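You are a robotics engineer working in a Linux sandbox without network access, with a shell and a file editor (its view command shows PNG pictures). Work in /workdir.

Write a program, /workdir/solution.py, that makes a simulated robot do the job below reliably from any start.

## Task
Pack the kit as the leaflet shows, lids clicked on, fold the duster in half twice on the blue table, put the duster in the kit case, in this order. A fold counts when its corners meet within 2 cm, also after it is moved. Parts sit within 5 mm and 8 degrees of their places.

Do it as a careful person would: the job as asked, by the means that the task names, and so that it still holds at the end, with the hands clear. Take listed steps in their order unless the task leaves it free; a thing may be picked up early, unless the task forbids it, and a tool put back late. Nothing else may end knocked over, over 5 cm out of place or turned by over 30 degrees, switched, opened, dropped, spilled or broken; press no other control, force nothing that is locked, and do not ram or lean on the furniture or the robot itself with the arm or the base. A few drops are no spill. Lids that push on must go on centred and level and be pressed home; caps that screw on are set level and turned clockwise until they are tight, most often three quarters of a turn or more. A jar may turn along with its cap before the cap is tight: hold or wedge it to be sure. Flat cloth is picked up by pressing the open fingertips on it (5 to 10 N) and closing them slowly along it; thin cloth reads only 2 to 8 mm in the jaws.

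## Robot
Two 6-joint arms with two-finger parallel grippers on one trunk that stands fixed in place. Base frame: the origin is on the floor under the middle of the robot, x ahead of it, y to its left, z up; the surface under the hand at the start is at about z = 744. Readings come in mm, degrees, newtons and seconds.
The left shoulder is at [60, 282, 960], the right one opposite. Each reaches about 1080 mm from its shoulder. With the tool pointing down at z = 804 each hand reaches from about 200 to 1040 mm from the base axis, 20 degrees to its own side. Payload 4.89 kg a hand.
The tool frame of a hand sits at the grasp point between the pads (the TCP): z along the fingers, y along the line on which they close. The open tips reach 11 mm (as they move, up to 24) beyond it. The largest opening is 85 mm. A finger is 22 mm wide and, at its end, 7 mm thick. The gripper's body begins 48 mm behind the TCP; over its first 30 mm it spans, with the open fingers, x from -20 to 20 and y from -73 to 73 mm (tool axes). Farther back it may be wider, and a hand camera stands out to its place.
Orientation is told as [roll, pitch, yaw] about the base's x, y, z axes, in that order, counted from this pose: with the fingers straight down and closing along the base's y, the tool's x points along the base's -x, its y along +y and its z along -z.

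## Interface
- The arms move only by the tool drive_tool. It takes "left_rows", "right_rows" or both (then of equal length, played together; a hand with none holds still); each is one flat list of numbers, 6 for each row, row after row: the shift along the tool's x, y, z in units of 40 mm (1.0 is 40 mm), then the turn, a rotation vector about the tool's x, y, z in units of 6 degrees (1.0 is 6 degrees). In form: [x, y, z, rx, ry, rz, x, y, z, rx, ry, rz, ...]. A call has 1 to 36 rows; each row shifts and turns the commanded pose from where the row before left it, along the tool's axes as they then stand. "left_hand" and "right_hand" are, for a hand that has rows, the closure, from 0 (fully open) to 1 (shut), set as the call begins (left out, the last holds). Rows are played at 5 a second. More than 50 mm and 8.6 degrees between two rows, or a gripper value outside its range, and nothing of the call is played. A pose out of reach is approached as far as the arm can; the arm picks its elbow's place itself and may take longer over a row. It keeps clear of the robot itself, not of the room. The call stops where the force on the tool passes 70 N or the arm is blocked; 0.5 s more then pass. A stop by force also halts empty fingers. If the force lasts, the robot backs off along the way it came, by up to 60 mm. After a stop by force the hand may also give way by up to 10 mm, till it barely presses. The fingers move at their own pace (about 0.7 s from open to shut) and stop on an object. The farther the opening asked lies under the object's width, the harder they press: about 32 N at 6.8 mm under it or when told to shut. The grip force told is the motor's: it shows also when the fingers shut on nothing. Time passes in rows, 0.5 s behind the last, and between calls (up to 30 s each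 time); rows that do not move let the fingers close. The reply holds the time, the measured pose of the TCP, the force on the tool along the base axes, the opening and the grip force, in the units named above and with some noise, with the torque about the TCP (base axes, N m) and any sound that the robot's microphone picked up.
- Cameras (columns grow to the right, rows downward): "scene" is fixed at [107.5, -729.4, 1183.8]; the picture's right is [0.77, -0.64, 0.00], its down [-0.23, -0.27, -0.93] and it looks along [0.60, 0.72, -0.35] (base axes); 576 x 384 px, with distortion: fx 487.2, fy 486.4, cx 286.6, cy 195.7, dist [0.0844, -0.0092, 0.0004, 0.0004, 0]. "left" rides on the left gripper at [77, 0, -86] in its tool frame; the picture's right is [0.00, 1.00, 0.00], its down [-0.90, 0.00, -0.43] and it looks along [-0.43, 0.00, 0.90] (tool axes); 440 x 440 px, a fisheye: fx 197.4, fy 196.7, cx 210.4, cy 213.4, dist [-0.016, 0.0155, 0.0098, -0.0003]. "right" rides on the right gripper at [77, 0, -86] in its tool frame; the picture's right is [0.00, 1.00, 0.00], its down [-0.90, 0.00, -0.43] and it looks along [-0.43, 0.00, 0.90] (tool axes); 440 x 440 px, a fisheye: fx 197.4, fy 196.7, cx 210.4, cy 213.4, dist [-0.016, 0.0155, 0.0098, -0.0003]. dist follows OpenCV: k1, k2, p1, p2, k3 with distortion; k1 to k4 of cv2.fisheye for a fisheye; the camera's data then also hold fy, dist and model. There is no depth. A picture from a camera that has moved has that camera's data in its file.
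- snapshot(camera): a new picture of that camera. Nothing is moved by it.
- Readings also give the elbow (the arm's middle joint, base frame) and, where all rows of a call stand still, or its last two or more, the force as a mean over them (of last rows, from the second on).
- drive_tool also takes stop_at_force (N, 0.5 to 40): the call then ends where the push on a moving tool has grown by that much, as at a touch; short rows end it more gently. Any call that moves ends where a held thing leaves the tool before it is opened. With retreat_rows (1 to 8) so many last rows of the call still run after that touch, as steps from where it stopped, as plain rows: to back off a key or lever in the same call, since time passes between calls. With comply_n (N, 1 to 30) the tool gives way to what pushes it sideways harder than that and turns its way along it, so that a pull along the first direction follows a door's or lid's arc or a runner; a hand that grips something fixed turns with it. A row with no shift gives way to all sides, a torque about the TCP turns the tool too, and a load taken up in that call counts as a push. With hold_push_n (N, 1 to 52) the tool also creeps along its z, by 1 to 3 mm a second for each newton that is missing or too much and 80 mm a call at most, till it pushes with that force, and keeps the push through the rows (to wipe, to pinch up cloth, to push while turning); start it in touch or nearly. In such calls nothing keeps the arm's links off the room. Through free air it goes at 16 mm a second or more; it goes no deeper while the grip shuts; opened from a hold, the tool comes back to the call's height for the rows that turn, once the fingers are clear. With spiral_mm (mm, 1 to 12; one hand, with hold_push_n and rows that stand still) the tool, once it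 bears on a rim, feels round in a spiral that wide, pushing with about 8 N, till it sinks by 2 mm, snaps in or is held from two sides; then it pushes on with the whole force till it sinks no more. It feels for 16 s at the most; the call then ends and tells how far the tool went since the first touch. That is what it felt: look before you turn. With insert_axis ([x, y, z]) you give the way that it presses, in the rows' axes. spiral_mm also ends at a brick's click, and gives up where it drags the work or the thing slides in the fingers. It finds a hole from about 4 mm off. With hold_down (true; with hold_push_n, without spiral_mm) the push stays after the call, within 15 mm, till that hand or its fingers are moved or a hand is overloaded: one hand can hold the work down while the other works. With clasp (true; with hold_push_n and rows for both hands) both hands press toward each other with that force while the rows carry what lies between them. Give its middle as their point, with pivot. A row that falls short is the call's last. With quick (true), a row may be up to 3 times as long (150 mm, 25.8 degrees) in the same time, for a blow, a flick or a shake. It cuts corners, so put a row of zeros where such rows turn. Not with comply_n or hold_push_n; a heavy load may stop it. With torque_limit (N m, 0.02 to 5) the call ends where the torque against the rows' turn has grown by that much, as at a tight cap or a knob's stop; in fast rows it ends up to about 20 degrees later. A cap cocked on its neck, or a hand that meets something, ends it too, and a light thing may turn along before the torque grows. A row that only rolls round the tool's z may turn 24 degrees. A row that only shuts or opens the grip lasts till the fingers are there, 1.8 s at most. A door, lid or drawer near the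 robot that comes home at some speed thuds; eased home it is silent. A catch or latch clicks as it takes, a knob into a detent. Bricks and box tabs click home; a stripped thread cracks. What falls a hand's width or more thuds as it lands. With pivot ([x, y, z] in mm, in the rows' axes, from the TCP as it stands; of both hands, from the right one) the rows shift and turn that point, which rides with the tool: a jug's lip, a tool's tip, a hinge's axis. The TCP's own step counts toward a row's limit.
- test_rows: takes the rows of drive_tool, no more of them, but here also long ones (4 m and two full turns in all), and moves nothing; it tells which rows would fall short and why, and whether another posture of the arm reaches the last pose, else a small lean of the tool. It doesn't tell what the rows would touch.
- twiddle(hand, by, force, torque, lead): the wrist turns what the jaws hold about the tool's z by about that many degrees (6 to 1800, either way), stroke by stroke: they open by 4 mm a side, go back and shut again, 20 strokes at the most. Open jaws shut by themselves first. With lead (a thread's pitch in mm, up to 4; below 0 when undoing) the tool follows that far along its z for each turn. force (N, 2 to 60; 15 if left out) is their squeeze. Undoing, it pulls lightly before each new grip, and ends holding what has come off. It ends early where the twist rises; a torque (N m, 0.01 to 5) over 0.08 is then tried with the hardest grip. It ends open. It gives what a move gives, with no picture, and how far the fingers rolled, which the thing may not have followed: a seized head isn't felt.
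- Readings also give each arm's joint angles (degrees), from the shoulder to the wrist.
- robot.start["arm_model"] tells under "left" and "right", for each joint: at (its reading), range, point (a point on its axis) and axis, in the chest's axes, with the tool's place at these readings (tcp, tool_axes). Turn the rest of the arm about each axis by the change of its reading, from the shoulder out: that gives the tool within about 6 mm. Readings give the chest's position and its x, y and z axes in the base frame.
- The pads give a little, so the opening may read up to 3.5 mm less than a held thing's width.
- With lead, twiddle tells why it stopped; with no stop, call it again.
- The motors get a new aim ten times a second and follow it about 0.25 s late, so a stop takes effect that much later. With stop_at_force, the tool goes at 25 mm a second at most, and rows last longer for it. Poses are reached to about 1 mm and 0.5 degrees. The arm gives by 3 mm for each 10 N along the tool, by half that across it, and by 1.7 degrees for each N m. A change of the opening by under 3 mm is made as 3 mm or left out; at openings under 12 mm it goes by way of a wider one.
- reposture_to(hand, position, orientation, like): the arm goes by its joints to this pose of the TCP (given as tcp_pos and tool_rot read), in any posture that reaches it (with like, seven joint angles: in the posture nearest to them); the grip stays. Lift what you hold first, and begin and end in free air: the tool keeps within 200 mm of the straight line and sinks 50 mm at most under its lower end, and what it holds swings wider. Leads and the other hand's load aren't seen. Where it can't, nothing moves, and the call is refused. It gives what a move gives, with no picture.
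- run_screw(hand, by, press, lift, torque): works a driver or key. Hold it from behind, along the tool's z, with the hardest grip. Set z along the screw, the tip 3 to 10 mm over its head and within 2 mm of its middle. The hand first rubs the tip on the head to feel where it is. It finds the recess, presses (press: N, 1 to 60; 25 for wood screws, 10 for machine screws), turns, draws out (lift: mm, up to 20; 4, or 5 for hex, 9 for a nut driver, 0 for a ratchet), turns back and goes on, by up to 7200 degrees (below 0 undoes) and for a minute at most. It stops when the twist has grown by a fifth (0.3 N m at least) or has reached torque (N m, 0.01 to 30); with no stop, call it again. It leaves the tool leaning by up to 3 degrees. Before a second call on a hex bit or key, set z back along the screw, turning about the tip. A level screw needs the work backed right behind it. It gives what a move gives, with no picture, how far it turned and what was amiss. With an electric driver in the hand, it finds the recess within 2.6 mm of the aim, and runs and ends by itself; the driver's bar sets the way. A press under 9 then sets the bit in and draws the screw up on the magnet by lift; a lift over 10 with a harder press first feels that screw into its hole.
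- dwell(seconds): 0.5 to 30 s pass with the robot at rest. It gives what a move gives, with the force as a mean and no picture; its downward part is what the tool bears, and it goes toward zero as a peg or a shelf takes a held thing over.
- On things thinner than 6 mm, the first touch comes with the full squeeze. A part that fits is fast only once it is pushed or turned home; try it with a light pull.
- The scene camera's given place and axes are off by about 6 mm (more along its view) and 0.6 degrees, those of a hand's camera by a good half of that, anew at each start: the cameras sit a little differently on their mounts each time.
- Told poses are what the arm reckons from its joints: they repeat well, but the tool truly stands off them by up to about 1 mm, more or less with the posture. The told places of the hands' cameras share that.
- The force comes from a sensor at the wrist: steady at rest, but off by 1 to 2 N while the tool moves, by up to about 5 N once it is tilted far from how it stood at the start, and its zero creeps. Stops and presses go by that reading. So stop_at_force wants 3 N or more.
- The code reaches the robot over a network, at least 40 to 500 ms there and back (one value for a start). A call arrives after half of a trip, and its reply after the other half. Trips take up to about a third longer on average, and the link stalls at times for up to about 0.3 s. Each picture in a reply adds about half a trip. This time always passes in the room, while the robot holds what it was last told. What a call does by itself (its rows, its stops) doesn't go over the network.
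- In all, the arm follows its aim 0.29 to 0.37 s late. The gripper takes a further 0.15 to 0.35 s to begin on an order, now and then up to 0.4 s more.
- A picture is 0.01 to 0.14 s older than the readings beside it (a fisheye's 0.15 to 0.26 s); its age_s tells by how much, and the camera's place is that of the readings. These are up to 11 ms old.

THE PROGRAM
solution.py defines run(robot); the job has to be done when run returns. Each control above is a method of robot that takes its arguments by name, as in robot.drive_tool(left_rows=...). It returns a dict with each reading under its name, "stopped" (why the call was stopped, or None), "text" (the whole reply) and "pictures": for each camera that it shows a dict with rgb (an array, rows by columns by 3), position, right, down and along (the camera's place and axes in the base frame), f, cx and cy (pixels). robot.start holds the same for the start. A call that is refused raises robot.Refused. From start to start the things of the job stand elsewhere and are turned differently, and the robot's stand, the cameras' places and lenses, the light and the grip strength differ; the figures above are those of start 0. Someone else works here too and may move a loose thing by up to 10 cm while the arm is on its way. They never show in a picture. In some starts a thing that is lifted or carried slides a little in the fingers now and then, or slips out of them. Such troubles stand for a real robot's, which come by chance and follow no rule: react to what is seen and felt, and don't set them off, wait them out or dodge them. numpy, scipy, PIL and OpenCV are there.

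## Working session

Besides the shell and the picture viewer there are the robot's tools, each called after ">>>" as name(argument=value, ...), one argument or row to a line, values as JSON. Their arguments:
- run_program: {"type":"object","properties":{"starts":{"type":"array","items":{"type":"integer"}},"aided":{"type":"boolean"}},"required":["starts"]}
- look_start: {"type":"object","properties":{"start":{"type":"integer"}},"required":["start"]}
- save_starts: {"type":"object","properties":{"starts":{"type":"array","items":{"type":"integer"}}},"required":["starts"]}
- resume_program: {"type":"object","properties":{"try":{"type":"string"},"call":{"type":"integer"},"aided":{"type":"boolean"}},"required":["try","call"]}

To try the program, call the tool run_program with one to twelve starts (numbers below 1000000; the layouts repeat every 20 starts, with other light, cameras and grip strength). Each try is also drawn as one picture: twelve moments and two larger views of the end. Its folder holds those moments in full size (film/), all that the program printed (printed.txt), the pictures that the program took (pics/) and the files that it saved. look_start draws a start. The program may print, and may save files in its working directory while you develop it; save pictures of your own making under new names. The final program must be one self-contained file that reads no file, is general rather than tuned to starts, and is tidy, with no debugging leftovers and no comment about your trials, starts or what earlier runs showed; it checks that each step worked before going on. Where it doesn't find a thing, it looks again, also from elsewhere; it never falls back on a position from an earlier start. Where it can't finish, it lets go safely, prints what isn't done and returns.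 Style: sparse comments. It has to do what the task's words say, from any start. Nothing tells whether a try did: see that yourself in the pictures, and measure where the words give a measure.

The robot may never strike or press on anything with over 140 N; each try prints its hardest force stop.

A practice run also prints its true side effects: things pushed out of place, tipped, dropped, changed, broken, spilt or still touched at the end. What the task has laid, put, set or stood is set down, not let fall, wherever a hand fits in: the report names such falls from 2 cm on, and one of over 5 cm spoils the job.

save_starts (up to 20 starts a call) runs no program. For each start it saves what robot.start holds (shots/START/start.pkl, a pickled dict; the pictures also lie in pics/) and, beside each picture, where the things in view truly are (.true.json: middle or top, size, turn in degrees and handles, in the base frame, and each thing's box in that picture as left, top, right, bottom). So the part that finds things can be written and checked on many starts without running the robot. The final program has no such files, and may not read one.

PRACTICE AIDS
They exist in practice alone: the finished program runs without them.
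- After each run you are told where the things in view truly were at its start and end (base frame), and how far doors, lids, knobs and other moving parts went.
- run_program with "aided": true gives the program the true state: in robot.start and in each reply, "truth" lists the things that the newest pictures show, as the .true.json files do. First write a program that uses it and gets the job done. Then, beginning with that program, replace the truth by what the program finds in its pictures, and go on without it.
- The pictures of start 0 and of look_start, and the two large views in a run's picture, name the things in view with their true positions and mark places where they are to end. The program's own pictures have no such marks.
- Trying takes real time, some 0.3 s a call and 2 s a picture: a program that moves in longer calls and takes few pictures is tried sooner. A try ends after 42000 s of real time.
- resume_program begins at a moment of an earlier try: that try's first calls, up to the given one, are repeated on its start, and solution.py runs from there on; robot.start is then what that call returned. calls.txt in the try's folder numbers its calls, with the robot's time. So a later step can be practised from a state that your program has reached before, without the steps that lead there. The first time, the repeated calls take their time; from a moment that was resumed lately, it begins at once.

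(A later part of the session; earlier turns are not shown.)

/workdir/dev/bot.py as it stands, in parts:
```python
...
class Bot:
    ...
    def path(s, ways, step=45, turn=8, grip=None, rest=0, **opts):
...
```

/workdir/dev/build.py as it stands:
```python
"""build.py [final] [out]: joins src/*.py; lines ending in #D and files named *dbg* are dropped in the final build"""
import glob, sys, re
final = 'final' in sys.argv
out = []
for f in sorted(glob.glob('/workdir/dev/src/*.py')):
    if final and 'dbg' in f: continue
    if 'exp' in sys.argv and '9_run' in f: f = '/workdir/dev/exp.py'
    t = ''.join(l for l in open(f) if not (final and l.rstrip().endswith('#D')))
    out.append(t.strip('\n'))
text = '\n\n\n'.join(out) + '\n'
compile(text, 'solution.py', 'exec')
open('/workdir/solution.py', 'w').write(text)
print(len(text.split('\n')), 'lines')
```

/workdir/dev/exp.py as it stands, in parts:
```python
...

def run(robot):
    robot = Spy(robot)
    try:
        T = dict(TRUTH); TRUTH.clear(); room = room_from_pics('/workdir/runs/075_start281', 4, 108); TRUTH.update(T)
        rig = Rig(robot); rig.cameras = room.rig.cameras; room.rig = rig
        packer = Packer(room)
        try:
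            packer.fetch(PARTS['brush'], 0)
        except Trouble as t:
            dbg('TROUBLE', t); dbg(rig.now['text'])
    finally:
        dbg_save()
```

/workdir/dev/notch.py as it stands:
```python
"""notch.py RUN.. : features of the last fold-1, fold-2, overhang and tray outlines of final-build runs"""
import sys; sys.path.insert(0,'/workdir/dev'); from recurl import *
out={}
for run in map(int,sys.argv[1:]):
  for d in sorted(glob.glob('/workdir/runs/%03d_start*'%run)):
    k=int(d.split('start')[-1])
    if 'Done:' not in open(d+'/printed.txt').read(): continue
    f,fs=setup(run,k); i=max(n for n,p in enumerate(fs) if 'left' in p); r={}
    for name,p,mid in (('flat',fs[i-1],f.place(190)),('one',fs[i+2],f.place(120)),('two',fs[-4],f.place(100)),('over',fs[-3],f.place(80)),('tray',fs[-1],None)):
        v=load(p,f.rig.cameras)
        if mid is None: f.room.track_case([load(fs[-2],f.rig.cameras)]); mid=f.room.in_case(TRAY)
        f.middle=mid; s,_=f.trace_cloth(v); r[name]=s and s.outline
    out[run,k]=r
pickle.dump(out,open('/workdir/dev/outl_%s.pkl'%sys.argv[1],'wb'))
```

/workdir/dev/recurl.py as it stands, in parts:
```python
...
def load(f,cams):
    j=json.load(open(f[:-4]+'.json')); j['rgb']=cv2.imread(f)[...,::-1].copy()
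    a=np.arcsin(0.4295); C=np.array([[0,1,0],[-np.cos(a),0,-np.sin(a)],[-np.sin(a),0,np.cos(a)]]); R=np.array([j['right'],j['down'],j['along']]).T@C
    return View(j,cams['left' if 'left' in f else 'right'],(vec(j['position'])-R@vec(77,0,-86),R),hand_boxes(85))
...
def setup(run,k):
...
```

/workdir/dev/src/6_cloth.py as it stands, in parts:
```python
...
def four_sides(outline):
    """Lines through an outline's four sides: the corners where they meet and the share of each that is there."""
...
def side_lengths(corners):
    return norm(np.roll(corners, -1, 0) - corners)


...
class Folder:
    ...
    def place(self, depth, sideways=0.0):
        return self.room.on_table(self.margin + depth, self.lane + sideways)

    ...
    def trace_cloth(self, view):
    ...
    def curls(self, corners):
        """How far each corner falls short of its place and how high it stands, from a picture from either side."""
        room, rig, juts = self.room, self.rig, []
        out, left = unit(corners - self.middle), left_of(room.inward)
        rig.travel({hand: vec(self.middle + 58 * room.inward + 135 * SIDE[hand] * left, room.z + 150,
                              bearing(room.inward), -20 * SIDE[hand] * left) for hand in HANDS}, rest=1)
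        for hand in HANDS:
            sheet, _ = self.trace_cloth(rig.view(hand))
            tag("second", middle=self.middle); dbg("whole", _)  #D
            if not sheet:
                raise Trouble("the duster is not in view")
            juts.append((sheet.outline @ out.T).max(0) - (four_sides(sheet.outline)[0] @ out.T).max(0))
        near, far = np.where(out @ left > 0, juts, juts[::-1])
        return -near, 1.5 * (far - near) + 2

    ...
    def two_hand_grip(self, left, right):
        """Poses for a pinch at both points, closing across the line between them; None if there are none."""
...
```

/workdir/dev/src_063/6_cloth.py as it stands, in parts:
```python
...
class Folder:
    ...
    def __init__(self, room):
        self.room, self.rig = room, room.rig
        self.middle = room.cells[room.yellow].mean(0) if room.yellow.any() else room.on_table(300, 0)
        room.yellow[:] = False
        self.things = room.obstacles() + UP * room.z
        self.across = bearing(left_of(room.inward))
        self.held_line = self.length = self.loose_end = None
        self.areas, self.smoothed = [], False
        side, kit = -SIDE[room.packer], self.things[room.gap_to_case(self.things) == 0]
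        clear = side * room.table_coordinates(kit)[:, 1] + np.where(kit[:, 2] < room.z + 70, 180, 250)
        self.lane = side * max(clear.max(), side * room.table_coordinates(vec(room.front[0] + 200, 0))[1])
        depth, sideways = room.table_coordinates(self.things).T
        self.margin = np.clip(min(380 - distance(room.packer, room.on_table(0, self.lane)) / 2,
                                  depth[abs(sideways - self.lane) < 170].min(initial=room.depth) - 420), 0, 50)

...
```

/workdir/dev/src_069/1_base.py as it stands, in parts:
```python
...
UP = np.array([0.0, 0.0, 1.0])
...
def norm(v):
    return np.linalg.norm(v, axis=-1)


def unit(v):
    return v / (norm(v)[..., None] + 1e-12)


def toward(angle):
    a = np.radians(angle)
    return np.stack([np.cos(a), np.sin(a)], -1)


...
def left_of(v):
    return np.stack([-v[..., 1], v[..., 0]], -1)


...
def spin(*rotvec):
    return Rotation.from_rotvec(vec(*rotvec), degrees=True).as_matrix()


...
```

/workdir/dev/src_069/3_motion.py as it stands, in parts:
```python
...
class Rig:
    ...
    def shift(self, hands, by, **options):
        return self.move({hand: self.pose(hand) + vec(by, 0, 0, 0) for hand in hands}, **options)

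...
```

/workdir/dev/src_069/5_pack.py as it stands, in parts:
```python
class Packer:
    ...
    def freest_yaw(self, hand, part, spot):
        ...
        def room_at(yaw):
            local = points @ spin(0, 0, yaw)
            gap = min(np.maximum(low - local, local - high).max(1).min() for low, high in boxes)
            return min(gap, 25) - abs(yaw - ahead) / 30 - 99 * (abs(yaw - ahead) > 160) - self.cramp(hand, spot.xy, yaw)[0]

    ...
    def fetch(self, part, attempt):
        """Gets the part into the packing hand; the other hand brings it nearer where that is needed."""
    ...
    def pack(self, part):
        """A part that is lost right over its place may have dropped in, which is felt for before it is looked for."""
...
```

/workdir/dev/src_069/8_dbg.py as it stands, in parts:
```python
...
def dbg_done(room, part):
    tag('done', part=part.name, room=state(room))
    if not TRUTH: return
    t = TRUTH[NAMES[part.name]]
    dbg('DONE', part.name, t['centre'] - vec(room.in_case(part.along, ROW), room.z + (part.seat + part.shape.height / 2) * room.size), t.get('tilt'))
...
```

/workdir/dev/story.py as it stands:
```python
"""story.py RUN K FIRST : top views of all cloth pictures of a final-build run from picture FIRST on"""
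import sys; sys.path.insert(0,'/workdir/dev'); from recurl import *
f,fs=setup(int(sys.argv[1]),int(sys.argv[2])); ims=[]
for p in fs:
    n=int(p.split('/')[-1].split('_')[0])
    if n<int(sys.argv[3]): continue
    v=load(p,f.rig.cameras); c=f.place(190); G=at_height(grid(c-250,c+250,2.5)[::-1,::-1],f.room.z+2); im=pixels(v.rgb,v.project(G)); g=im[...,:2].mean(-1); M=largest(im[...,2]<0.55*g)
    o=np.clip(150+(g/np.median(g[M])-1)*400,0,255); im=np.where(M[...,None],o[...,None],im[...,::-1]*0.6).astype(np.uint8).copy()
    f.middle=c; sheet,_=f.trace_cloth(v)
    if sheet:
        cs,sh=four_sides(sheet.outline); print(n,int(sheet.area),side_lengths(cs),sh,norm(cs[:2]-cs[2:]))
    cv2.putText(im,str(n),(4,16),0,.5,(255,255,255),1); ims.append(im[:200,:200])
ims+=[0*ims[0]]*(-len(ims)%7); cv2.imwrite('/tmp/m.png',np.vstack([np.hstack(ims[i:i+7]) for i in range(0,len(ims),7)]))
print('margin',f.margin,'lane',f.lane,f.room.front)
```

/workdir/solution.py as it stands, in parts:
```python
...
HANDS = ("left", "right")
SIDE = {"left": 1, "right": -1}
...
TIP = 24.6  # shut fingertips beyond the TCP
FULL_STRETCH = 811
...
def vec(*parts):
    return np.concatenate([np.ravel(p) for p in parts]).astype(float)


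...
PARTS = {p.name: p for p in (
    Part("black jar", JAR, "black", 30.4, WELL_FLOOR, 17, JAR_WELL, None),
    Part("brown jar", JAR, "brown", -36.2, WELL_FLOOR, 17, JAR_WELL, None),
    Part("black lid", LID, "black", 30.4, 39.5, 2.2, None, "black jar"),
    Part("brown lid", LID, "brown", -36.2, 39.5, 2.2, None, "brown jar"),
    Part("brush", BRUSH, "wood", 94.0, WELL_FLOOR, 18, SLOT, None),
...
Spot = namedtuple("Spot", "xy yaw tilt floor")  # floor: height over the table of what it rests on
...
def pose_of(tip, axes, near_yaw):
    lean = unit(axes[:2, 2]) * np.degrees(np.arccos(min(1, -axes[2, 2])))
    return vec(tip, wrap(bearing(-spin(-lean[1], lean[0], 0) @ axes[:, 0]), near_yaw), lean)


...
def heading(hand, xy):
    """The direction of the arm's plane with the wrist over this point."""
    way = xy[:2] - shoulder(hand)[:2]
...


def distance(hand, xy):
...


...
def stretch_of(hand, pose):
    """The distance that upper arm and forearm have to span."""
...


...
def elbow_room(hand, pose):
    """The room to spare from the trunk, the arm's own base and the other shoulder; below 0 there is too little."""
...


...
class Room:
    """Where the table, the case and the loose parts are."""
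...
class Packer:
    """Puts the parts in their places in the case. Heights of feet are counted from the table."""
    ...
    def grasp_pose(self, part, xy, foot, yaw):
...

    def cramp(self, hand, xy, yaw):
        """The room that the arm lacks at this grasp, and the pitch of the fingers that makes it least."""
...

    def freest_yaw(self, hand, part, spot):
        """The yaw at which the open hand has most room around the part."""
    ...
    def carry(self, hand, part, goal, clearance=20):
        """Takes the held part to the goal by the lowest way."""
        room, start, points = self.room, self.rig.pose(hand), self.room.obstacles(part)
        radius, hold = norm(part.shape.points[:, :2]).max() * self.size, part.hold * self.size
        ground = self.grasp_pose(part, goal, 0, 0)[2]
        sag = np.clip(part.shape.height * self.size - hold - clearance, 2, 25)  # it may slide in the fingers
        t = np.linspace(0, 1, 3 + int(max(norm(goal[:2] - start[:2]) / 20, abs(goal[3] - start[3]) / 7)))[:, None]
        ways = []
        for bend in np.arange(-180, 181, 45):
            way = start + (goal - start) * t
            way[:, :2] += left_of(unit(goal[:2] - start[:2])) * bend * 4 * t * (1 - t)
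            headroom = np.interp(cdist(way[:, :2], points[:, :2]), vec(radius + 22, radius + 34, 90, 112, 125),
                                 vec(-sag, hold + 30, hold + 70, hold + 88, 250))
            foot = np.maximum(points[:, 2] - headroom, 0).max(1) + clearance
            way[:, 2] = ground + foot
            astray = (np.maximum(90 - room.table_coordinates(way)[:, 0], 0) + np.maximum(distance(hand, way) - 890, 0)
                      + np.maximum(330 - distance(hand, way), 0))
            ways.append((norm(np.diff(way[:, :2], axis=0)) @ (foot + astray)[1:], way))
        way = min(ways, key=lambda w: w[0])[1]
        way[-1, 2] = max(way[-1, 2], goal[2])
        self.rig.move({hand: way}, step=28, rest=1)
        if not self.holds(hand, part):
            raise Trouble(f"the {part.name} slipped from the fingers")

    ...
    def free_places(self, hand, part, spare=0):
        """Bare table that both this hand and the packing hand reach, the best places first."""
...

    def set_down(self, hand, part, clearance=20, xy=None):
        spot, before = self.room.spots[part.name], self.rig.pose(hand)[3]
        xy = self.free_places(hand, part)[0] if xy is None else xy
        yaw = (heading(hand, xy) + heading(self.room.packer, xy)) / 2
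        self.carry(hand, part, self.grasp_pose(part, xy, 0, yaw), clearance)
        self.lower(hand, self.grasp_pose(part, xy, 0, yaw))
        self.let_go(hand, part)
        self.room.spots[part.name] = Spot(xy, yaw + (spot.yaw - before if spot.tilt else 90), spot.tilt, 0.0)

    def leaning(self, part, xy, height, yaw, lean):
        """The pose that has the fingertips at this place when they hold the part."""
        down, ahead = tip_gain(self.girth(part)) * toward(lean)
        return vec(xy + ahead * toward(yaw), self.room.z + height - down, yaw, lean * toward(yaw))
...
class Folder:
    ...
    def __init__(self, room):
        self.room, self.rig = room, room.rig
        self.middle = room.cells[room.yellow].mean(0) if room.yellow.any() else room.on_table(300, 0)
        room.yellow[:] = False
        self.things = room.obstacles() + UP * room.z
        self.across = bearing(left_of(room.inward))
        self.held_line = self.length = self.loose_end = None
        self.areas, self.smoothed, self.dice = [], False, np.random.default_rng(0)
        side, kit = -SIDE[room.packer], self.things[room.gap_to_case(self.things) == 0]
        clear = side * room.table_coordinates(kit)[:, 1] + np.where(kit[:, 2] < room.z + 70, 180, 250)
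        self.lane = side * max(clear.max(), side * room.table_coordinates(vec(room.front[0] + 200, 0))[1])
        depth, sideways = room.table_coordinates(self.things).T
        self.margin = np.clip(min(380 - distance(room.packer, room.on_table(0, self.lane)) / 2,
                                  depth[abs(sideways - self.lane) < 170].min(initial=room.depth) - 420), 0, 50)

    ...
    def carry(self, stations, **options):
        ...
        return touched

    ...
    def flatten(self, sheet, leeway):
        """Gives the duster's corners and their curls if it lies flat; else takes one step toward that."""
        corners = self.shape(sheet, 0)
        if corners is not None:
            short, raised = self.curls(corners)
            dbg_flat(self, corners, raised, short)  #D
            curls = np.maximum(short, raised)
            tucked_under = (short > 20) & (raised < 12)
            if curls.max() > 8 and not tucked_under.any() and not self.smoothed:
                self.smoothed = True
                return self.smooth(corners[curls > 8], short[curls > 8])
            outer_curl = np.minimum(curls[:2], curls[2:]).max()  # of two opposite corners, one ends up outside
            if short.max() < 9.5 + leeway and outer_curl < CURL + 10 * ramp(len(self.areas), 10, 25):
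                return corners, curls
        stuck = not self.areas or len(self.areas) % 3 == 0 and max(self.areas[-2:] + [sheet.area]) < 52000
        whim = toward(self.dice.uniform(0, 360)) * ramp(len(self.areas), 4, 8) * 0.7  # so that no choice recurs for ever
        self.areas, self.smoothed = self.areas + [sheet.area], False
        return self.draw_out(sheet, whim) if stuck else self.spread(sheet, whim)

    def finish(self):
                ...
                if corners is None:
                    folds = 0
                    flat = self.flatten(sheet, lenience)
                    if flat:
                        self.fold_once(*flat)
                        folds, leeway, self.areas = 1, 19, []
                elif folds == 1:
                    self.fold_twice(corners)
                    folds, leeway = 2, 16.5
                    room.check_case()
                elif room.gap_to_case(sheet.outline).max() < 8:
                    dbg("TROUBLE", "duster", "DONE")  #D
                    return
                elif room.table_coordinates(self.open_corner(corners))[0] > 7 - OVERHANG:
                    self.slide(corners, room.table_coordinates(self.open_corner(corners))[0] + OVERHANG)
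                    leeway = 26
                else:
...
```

```bash
cd /workdir; cat > /tmp/o/n3.py <<'EOF'
import glob,re,sys,numpy as np
for F in ('fold','stow'):
  rows=[]
  for d in sorted(sum([glob.glob('/workdir/runs/%03d_*'%r) for r in (62,63,65,67,68)],[])):
    L=open(d+'/log.txt').read().split('\n'); plan=None
    for i,l in enumerate(L):
        if l.startswith('PLAN'): plan=l.split()[1]
        if l.startswith('TROUBLE'): plan=None
        if l.startswith('SHAPE 2'):
            s=L[i-1]; dd=sorted(int(x) for x in re.findall(r'\d\d:(\d+)',s))
            n=[[float(x) for x in g.split()] for g in re.findall(r'\[([^\[\]]*?)\]',l)]; ln=float(l.split()[-1])
            if dd and plan==F: rows.append((round(sum(n[3])-ln,1),round(max(n[2]),1),round(float(np.ptp(n[0]))+3.5,1),dd[-1]))
            plan=None
  print(F,'(ex,gap,ptp):spread'); print(' '.join('%g,%g,%g:%d'%r for r in sorted(rows) if r[0]<20 and r[2]<20))
EOF
python3 /tmp/o/n3.py
```

```text
fold (ex,gap,ptp):spread
7.6,4,11.3:8 8.9,3.6,8.6:7 8.9,4.8,8.4:13 9.1,3.5,9.2:8 9.1,4.1,9.6:8 9.3,3.6,9.9:9 9.4,4.4,9.1:8 9.8,4.4,8.2:16 9.9,4.5,9.2:8 10.1,3.7,10.2:13 10.4,3.7,9.5:8 10.5,5.7,7.6:15 10.6,3.8,11:15 11,3.2,9:9 11.2,6.5,10.1:11 11.3,4.5,11.8:14 11.3,4.6,11.4:10 11.3,4.9,10.5:12 11.4,4,6.6:25 11.4,4.5,11.5:12 11.5,4.8,7.2:15 11.7,3.8,8.9:12 11.8,4.5,10.2:10 11.8,6.7,11.2:11 12.5,5,10.8:10 12.7,3.7,8.9:10 12.7,4.9,8.5:14 12.8,6.1,12.1:14 12.9,6.2,15.9:12 13.1,6.5,15:20 13.1,6.6,14.6:16 13.2,4.3,8:10 13.4,4.8,14:10 13.6,5.5,11.4:13 13.8,5.1,9.4:10 13.8,5.3,10.3:13 13.8,5.7,11.9:16 13.8,6.3,10:15 14.1,6.3,10.1:14 14.3,3.9,15.4:21 14.3,5.5,14.2:12 14.4,6.7,10.4:9 14.4,10.6,12.1:15 15.1,5.8,11.9:15 15.2,7.4,13.8:14 15.3,5.5,11.3:24 15.8,8.2,14.3:17 16.1,7.7,12.3:20 16.3,13.5,17.8:19 16.5,8.4,17.8:10 16.8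,5.8,13.1:23 17.1,4.8,14.5:14 17.1,6.5,10.3:17 17.6,7.7,19.4:19 18,8.5,13.8:20
stow (ex,gap,ptp):spread
4.2,3.9,4.3:16 5.1,5.3,8.9:8 5.5,4.2,4.6:9 5.5,5.5,8.7:8 5.6,4.8,5.3:6 5.7,5.2,12.2:19 6.6,4,8.1:12 6.9,7.1,9.2:13 7,3.9,5.8:8 7,4.1,5.1:7 7.3,5,6.9:10 7.4,4.5,5.4:12 7.6,4.5,8.7:9 7.6,4.8,5.9:13 7.6,5.7,8.2:11 7.6,5.8,6.2:21 8,5.7,7.2:16 8.1,5.2,10.3:7 8.1,6.2,5.9:11 8.4,6.2,7.3:23 8.7,6.6,6:22 8.9,5.6,9.7:17 8.9,5.9,10.4:18 9,3.5,5.8:11 9.2,5.6,9.5:9 9.3,6,9.2:11 9.6,5.5,11.9:17 9.6,6.3,6:11 9.7,5.5,11.2:12 9.7,6.7,6.7:17 10.3,8.2,7.7:13 10.4,6.3,10.2:10 10.5,6.7,9:11 10.7,7.7,9.2:10 10.8,5.8,8.1:13 11.5,7.1,8.5:11 11.7,9.3,8.3:11 12.3,6,11.5:21 12.8,4.2,8.8:10 15.5,15.6,15.6:17
```

```bash
cd /workdir; cp -r dev/src dev/src_075; cat > /tmp/o/e1.py <<'EOF'
import sys; sys.path.insert(0,'/workdir/dev'); from ed import *
sub('5',("""                      + np.maximum(330 - distance(hand, way), 0))""","""                      + np.maximum(330 - distance(hand, way[:, :2] - 4.5 * way[:, 4:]), 0))"""))
cut('5',"    def set_down(self","        self.carry(hand, part, self.grasp_pose(part, xy, 0, yaw), clearance)",
'''    def set_down(self, hand, part, clearance=20, xy=None):
        """Stands the part on the table, turned to suit both hands as far as the arm has room for that."""
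        spot, here = self.room.spots[part.name], self.rig.pose(hand)
        xy = self.free_places(hand, part)[0] if xy is None else xy
        handy = (heading(hand, xy) + heading(self.room.packer, xy)) / 2

        def strain(yaw):
            way = np.linspace(here, self.grasp_pose(part, xy, clearance, yaw), 12)
            return sum(max(-elbow_room(hand, p), stretch_of(hand, p) - FULL_STRETCH, 0) for p in way) + abs(yaw - handy) / 15

        yaw = min(vec(handy, heading(hand, xy) + np.arange(-150, 151, 25)), key=strain)
''')
sub('5',("spot.yaw - before if","spot.yaw - here[3] if"))
sub('6',("folds, leeway = 2, 16.5","folds, leeway = 2, 14.3"))
EOF
python3 /tmp/o/e1.py; python3 dev/build.py exp; cat > /tmp/o/t2.py <<'EOF'
import sys; sys.path[:0]=['/workdir']
import solution as S; from solution import *
S.dbg=lambda *a:None
room=Room.__new__(Room); room.__dict__.update(pickle.load(open('/tmp/o/room281.pkl','rb')))
class F(Rig):
    def __init__(s): s.p={h:vec(430,640*SIDE[h],1050,0,0,0) for h in HANDS}; s.worst=99; s.w=32
    def pose(s,h): return s.p[h].copy()
    def width(s,h): return s.w
    def stay(s,*a,**k): pass
    def move(s,ways,**k):
        for h,w in ways.items():
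            for p in np.atleast_2d(w): s.worst=min(s.worst,elbow_room(h,p)); s.p[h]=vec(p)
tcp=vec(387.5,373,804); R=Rotation.from_euler('xyz',[-.8,-25.3,45.3],degrees=True).as_matrix()@np.diag([-1.,1,-1]); p=pose_of(tcp+R[:,2]*TIP,R,45); print('stall',elbow_room('left',p),stretch_of('left',p))
for xy in ((300,464),(270,440),(330,420),(290,520),(360,300)):
    out=[]
    for y in range(0,180,22):
        room.rig=rig=F(); P=Packer(room); part=PARTS['brush']; spot=room.spots['brush']=Spot(vec(xy),y,0,0.)
        yaw=P.freest_yaw('left',part,spot); lack,P.pitch=P.cramp('left',spot.xy,yaw); rig.p['left']=g=P.grasp_pose(part,spot.xy,0,yaw); P.holder='left'
        P.set_down('left',part); out.append('y%d p%d lack%d st%d ->%d worst%d'%(yaw,P.pitch,lack,stretch_of('left',g),rig.p['left'][3],rig.worst))
    print(xy,rig.p['left'][:2],' | '.join(out))
EOF
cd /tmp/o; time python3 t2.py
```

```text
1864 lines
stall -41.983459822068994 153.016540177931
(300, 464) [390.56 350.67] y-90 p28 lack3 st188 ->-113 worst2 | y111 p28 lack23 st170 ->161 worst-18 | y-46 p-28 lack0 st213 ->34 worst25 | y-24 p-20 lack0 st210 ->34 worst23 | y-2 p-20 lack0 st225 ->34 worst38 | y19 p-20 lack0 st228 ->34 worst41 | y41 p-20 lack0 st220 ->34 worst33 | y-116 p20 lack0 st201 ->111 worst15 | y-94 p28 lack0 st196 ->136 worst10
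(270, 440) [390.56 350.67] y-90 p28 lack40 st151 ->-138 worst-15 | y-68 p-28 lack44 st148 ->-13 worst-26 | y133 p28 lack4 st188 ->86 worst13 | y-23 p-28 lack0 st216 ->34 worst40 | y-1 p-20 lack0 st192 ->34 worst20 | y19 p-20 lack0 st193 ->34 worst22 | y41 p-28 lack0 st219 ->34 worst45 | y63 p-28 lack0 st194 ->34 worst22 | y-94 p28 lack33 st158 ->-138 worst-9
(330, 420) [390.56 350.67] y90 p-28 lack3 st189 ->34 worst27 | y112 p20 lack0 st195 ->61 worst2 | y-45 p-12 lack0 st194 ->34 worst23 | y-23 p-12 lack0 st208 ->34 worst39 | y-1 p-12 lack0 st214 ->34 worst50 | y20 p-12 lack0 st212 ->34 worst49 | y42 p-12 lack0 st203 ->34 worst41 | y-115 p20 lack0 st213 ->86 worst35 | y-93 p28 lack0 st198 ->111 worst21
(290, 520) [390.56 350.67] y90 p-28 lack0 st218 ->34 worst32 | y112 p-28 lack16 st176 ->34 worst-9 | y134 p28 lack0 st195 ->86 worst7 | y-23 p-20 lack0 st204 ->34 worst16 | y-1 p-20 lack0 st225 ->34 worst37 | y20 p-12 lack0 st194 ->34 worst8 | y41 p-12 lack0 st193 ->34 worst7 | y63 p-20 lack0 st220 ->34 worst33 | y85 p-20 lack0 st197 ->34 worst11
(360, 300) [387.99 302.74] y90 p0 lack0 st205 ->29 worst25 | y-68 p0 lack0 st205 ->29 worst25 | y134 p0 lack0 st205 ->29 worst25 | y156 p0 lack0 st205 ->29 worst25 | y-2 p0 lack0 st205 ->29 worst25 | y20 p0 lack0 st205 ->29 worst27 | y42 p0 lack0 st205 ->29 worst27 | y64 p0 lack0 st205 ->29 worst25 | y86 p0 lack0 st205 ->29 worst25
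real	0m7.781s
user	0m7.086s
sys	0m0.896s
```

```bash
cd /workdir; cat > /tmp/o/e2.py <<'EOF'
import sys; sys.path.insert(0,'/workdir/dev'); from ed import *
sub('5',("""            local = points @ spin(0, 0, yaw)
""","""            lack, pitch = self.cramp(hand, spot.xy, yaw)
            local = points @ spin(0, 0, yaw) @ spin(0, -pitch, 0)
"""),("> 160) - self.cramp(hand, spot.xy, yaw)[0]","> 160) - lack"))
cut('9',"    for hand in HANDS:\n        with contextlib.suppress(Trouble):\n            if rig.width","\n\ndef run(",
'''    for hand, outward in itertools.product(HANDS, (0, 60)):
        if rig.width(hand) > 0.6 and (rig.width(hand) < 16 or rig.now[hand + "_finger_force"] > 8):
            with contextlib.suppress(Trouble):
                rig.shift([hand], vec(outward * toward(heading(hand, rig.pose(hand))), 0), step=5, stop_at_force=4)
                rig.shift([hand], -400 * UP, step=5, stop_at_force=4)
                rig.stay([hand], 4, grip=rig.width(hand) + 20)
    with contextlib.suppress(Trouble):
        rig.shift(HANDS, 100 * UP, step=20)
''')
EOF
python3 /tmp/o/e2.py; python3 - <<'EOF'
t=open('/workdir/dev/exp.py').read()
t=t.replace("            packer.fetch(PARTS['brush'], 0)\n","            for n in ('brush', 'bottle', 'cap'): packer.pack(PARTS[n]); dbg_done(room, PARTS[n])\n")
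open('/workdir/dev/exp.py','w').write(t)
EOF
python3 dev/build.py exp; cd /tmp/o; python3 t2.py | head -3
```

```text
1865 lines
stall -41.983459822068994 153.016540177931
(300, 464) [390.56 350.67] y89 p-28 lack3 st188 ->34 worst2 | y111 p28 lack23 st170 ->161 worst-18 | y-46 p-28 lack0 st213 ->34 worst25 | y-24 p-20 lack0 st210 ->34 worst23 | y-2 p-20 lack0 st225 ->34 worst38 | y19 p-20 lack0 st228 ->34 worst41 | y41 p-20 lack0 st220 ->34 worst33 | y63 p-20 lack0 st201 ->34 worst15 | y85 p-28 lack0 st196 ->34 worst10
(270, 440) [390.56 350.67] y90 p-28 lack40 st151 ->34 worst-15 | y112 p28 lack44 st148 ->161 worst-26 | y133 p28 lack4 st188 ->86 worst13 | y-23 p-28 lack0 st216 ->34 worst40 | y-1 p-20 lack0 st192 ->34 worst20 | y19 p-20 lack0 st193 ->34 worst22 | y41 p-28 lack0 st219 ->34 worst45 | y63 p-28 lack0 st194 ->34 worst22 | y85 p-28 lack33 st158 ->34 worst-9
```

>>> resume_program(
  try="075_start281",
  call=94,
)

```text
start 281: the program ran to its end; ended at 410 s after 84 calls; force stops 0; side effects: none; picture: runs/077_start281/film.png
truly, at the start (base frame, mm): kit case middle [504.0, -304.0, 755.0], turned -7.0 degrees; cleaner bottle middle [279.0, 344.0, 792.0], turned -115.0 degrees; suede brush middle [378.0, 441.0, 760.0], turned 18.0 degrees; brown cream jar middle [420.0, 230.0, 764.0], turned 57.0 degrees; black cream jar middle [583.0, 37.0, 764.0], turned -106.0 degrees; bottle cap middle [407.0, 552.0, 755.0], turned -115.0 degrees; brown jar lid middle [310.0, -22.0, 749.0], turned 93.0 degrees; black jar lid middle [431.0, -18.0, 749.0], turned 61.0 degrees; duster middle [544.0, 387.0, 764.0], its own corners [[471.0, 454.0, 746.0], [528.0, 376.0, 743.0], [500.0, 349.0, 780.0], [600.0, 489.0, 743.0]], 28%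 lying open; blue table top [592.0, 63.0, 743.0], turned -93.0 degrees; kit case top [499.0, -352.0, 747.0], turned -7.0 degrees; kit leaflet middle [813.0, -101.0, 869.0], turned -89.0 degrees
truly, at the end (base frame, mm): kit case middle [506.0, -305.0, 755.0], turned -7.0 degrees; cleaner bottle middle [411.0, -188.0, 803.0], turned -149.0 degrees; suede brush middle [625.0, -215.0, 770.0], turned -8.0 degrees; brown cream jar middle [478.0, -196.0, 774.0], turned 1.0 degrees; black cream jar middle [552.0, -207.0, 774.0], turned -131.0 degrees; bottle cap middle [411.0, -188.0, 845.0], turned 175.0 degrees; brown jar lid middle [478.0, -196.0, 793.0], turned 45.0 degrees; black jar lid middle [552.0, -207.0, 793.0], turned 20.0 degrees; duster middle [544.0, 387.0, 764.0], its own corners [[471.0, 454.0, 746.0], [528.0, 376.0, 743.0], [500.0, 349.0, 780.0], [600.0, 489.0, 743.0]], 28% lying open; blue table top [592.0, 63.0, 743.0], turned -93.0 degrees; kit case top [499.0, -353.0, 747.0], turned -7.0 degrees; kit leaflet middle [813.0, -101.0, 869.0], turned -89.0 degrees
```

```bash
cd /workdir; python3 dev/build.py final; python3 dev/lint.py; for d in runs/069_* runs/073_* runs/074_* runs/075_*; do echo -n "${d##*start}:$(tail -1 $d/calls.txt | cut -d' ' -f2 | cut -d. -f1) "; done; echo; cat > /tmp/o/h.py <<'EOF'
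import sys; sys.path.insert(0,'/workdir/dev'); from recurl import *
f,fs=setup(75,289)
for n in (427,455):
    p=[p for p in fs if '/%d_'%n in p][0]; f.middle=f.place(190); s,_=f.trace_cloth(load(p,f.rig.cameras)); c,_=four_sides(s.outline)
    for a,b in zip(c,np.roll(c,-1,0)):
        u=unit(b-a); pts=[a+16*u+31*left_of(u),b-16*u+31*left_of(u)]
        print(n,a,b,int(norm(b-a)),bool(f.two_hand_grip(*pts[::-1])),bool(f.two_hand_grip(*pts)))
EOF
python3 /tmp/o/h.py
```

```text
1731 lines
unused run
unused global run
attrs never read set()
long lines []
237:1018 238:2129 239:822 240:912 241:797 242:874 243:1000 244:793 245:1133 246:810 247:701 248:888 249:1248 250:829 251:1162 252:1111 253:822 254:2488 255:778 256:740 257:877 258:1278 259:1818 260:1885 261:818 262:1116 263:1971 264:1877 265:2443 266:903 267:1100 268:988 269:2302 274:733 279:1111 280:759 281:282 282:790 283:807 284:938 285:900 286:857 287:664 288:790 289:2149 290:1137 291:978 292:878 
427 [ 643.  -115.1] [ 934.2 -150.6] 293 False True
427 [ 934.2 -150.6] [967.  110.5] 263 True False
427 [967.  110.5] [672.1 146.4] 297 False True
427 [672.1 146.4] [ 643.  -115.1] 263 False True
455 [ 594.7 -132.3] [ 859.1 -155.5] 265 True True
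455 [ 859.1 -155.5] [884.5 138.7] 295 True False
455 [884.5 138.7] [619.1 159.1] 266 True True
455 [619.1 159.1] [ 594.7 -132.3] 292 False True
```

```bash
cd /workdir; cat > /tmp/o/h2.py <<'EOF'
import sys; sys.path.insert(0,'/workdir/dev'); from recurl import *
for run,k in ((73,254),(73,259),(73,260),(74,263),(74,264),(74,265),(74,269),(73,258),(73,249),(75,290)):
    f,fs=setup(run,k); out=[]
    for p in fs[25:]:
        v=load(p,f.rig.cameras); tcp,ax=v.tool; h=tcp[2]-TIP-f.room.z
        if abs(h-150)<6 and ax[2,2]>-0.97: out.append('c'); continue
        if not (abs(h-240)<4 or abs(h-180)<4): continue
        f.middle=tcp[:2]+55*ax[:2,0]; s,_=f.trace_cloth(v)
        if not s: continue
        c,sh=four_sides(s.outline); L=side_lengths(c); d=abs(unit(c[1]-c[0])@f.room.inward)>.7
        if d: L=np.roll(L,1)
        out.append(('F' if h<200 else '')+('%dx%d'%(L[::2].min(),L[1::2].min()) if sh.min()>.6 else '~%d'%(s.area/1000)))
    print(k,' '.join(out).replace('c c','c'),flush=True)
EOF
python3 /tmp/o/h2.py
```

```text
254 ~18 ~36 288x259 289x295 c 294x292 c 294x293 c 295x295 c F299x146 F274x130 ~32 ~35 ~73 292x290 c 293x290 c 291x295 c 292x294 c F299x145 F~41 ~36 ~34 265x136 ~28 ~49 291x284 292x294 c 293x295 c 293x292 c 295x292 c F298x147 F293x146 F293x146 F278x145 ~45 ~64 290x293 c 291x292 c F298x146 F145x151 F148x150 F147x150
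259 ~22 ~40 219x289 289x293 c 290x293 c F298x145 F280x141 ~34 182x261 293x169 200x290 291x202 ~64 293x291 c 293x292 c F299x145 F286x137 F285x144 F277x137 ~39 291x138 291x289 c 292x288 c F296x146 F145x151 F146x149 F149x145
260 ~23 ~49 246x276 292x293 c F298x146 F147x151 ~30 ~40 ~40 ~31 ~65 ~60 290x283 292x263 262x290 290x294 c 294x291 c 292x291 c 293x293 c 291x294 c 295x291 c 293x292 c 293x293 c 292x284 294x294 c 294x293 c F297x145 F146x150 F146x149 F149x146
263 ~22 ~40 ~52 247x277 ~74 249x292 293x241 248x294 293x240 248x294 294x240 249x267 283x247 246x272 282x247 ~78 ~70 293x290 c 293x290 c 292x294 c 291x291 c F298x146 F147x151 F148x149 F149x147
264 ~21 ~39 ~31 ~45 ~35 ~47 280x283 284x290 c F297x146 F291x142 F292x144 F290x144 248x132 ~41 ~53 291x279 294x286 c 294x291 c F297x146 F145x147 F146x145 F146x146
265 ~28 ~48 ~72 291x295 c 290x296 c F300x146 F292x142 F288x145 F277x147 ~38 ~53 214x291 293x189 ~67 291x295 c 294x292 c F299x147 F288x131 ~27 ~24 ~30 ~31 ~38 ~47 ~52 ~80 286x291 c 291x291 c 291x291 c F299x147 F147x152 F148x148 F148x147
269 ~25 ~42 ~56 279x286 290x290 c 295x291 c F295x144 F287x138 296x145 295x142 ~50 ~40 ~59 ~78 293x293 c 295x290 c 292x295 c 293x293 c 284x276 291x290 c 292x293 c 293x295 c 294x293 c 294x292 c 294x293 c 292x292 294x292 c 295x292 c 290x279 293x285 c 295x290 c F299x146 F146x149 F147x148 F147x147
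258 ~24 ~44 ~46 ~69 294x290 c 290x285 c 293x293 c 293x292 c 295x292 c 296x293 c 293x295 c 295x295 c 295x288 c 294x288 c F298x147 F145x150 F147x148 F147x150
249 ~25 ~47 ~53 293x292 c 293x292 c 291x295 c 293x294 c 288x279 290x292 c 291x292 c F299x147 F146x150 F149x147 F148x147
290 ~21 ~43 ~72 290x290 c 291x291 c 291x289 c 292x291 c 294x293 c 293x293 c F297x146 F146x150 F148x148 F149x148 F147x148
```

```bash
cd /workdir; cat > /tmp/o/e3.py <<'EOF'
import sys; sys.path.insert(0,'/workdir/dev'); from ed import *
sub('6',("folds, leeway = 2, 14.3","folds, leeway = 2, 14.6"),
 ("self.areas, self.smoothed, self.dice = [], False, np.random.default_rng(0)","self.areas, self.smoothed = [], False"),
 ("toward(self.dice.uniform(0, 360))","toward(137.5 * len(self.areas))"))
EOF
python3 /tmp/o/e3.py; python3 dev/build.py final; python3 dev/lint.py; cp solution.py dev/final_078.py; diff dev/final_075.py solution.py | grep -c '^[<>]'
```

```text
1731 lines
unused run
unused global run
attrs never read set()
long lines []
38
```

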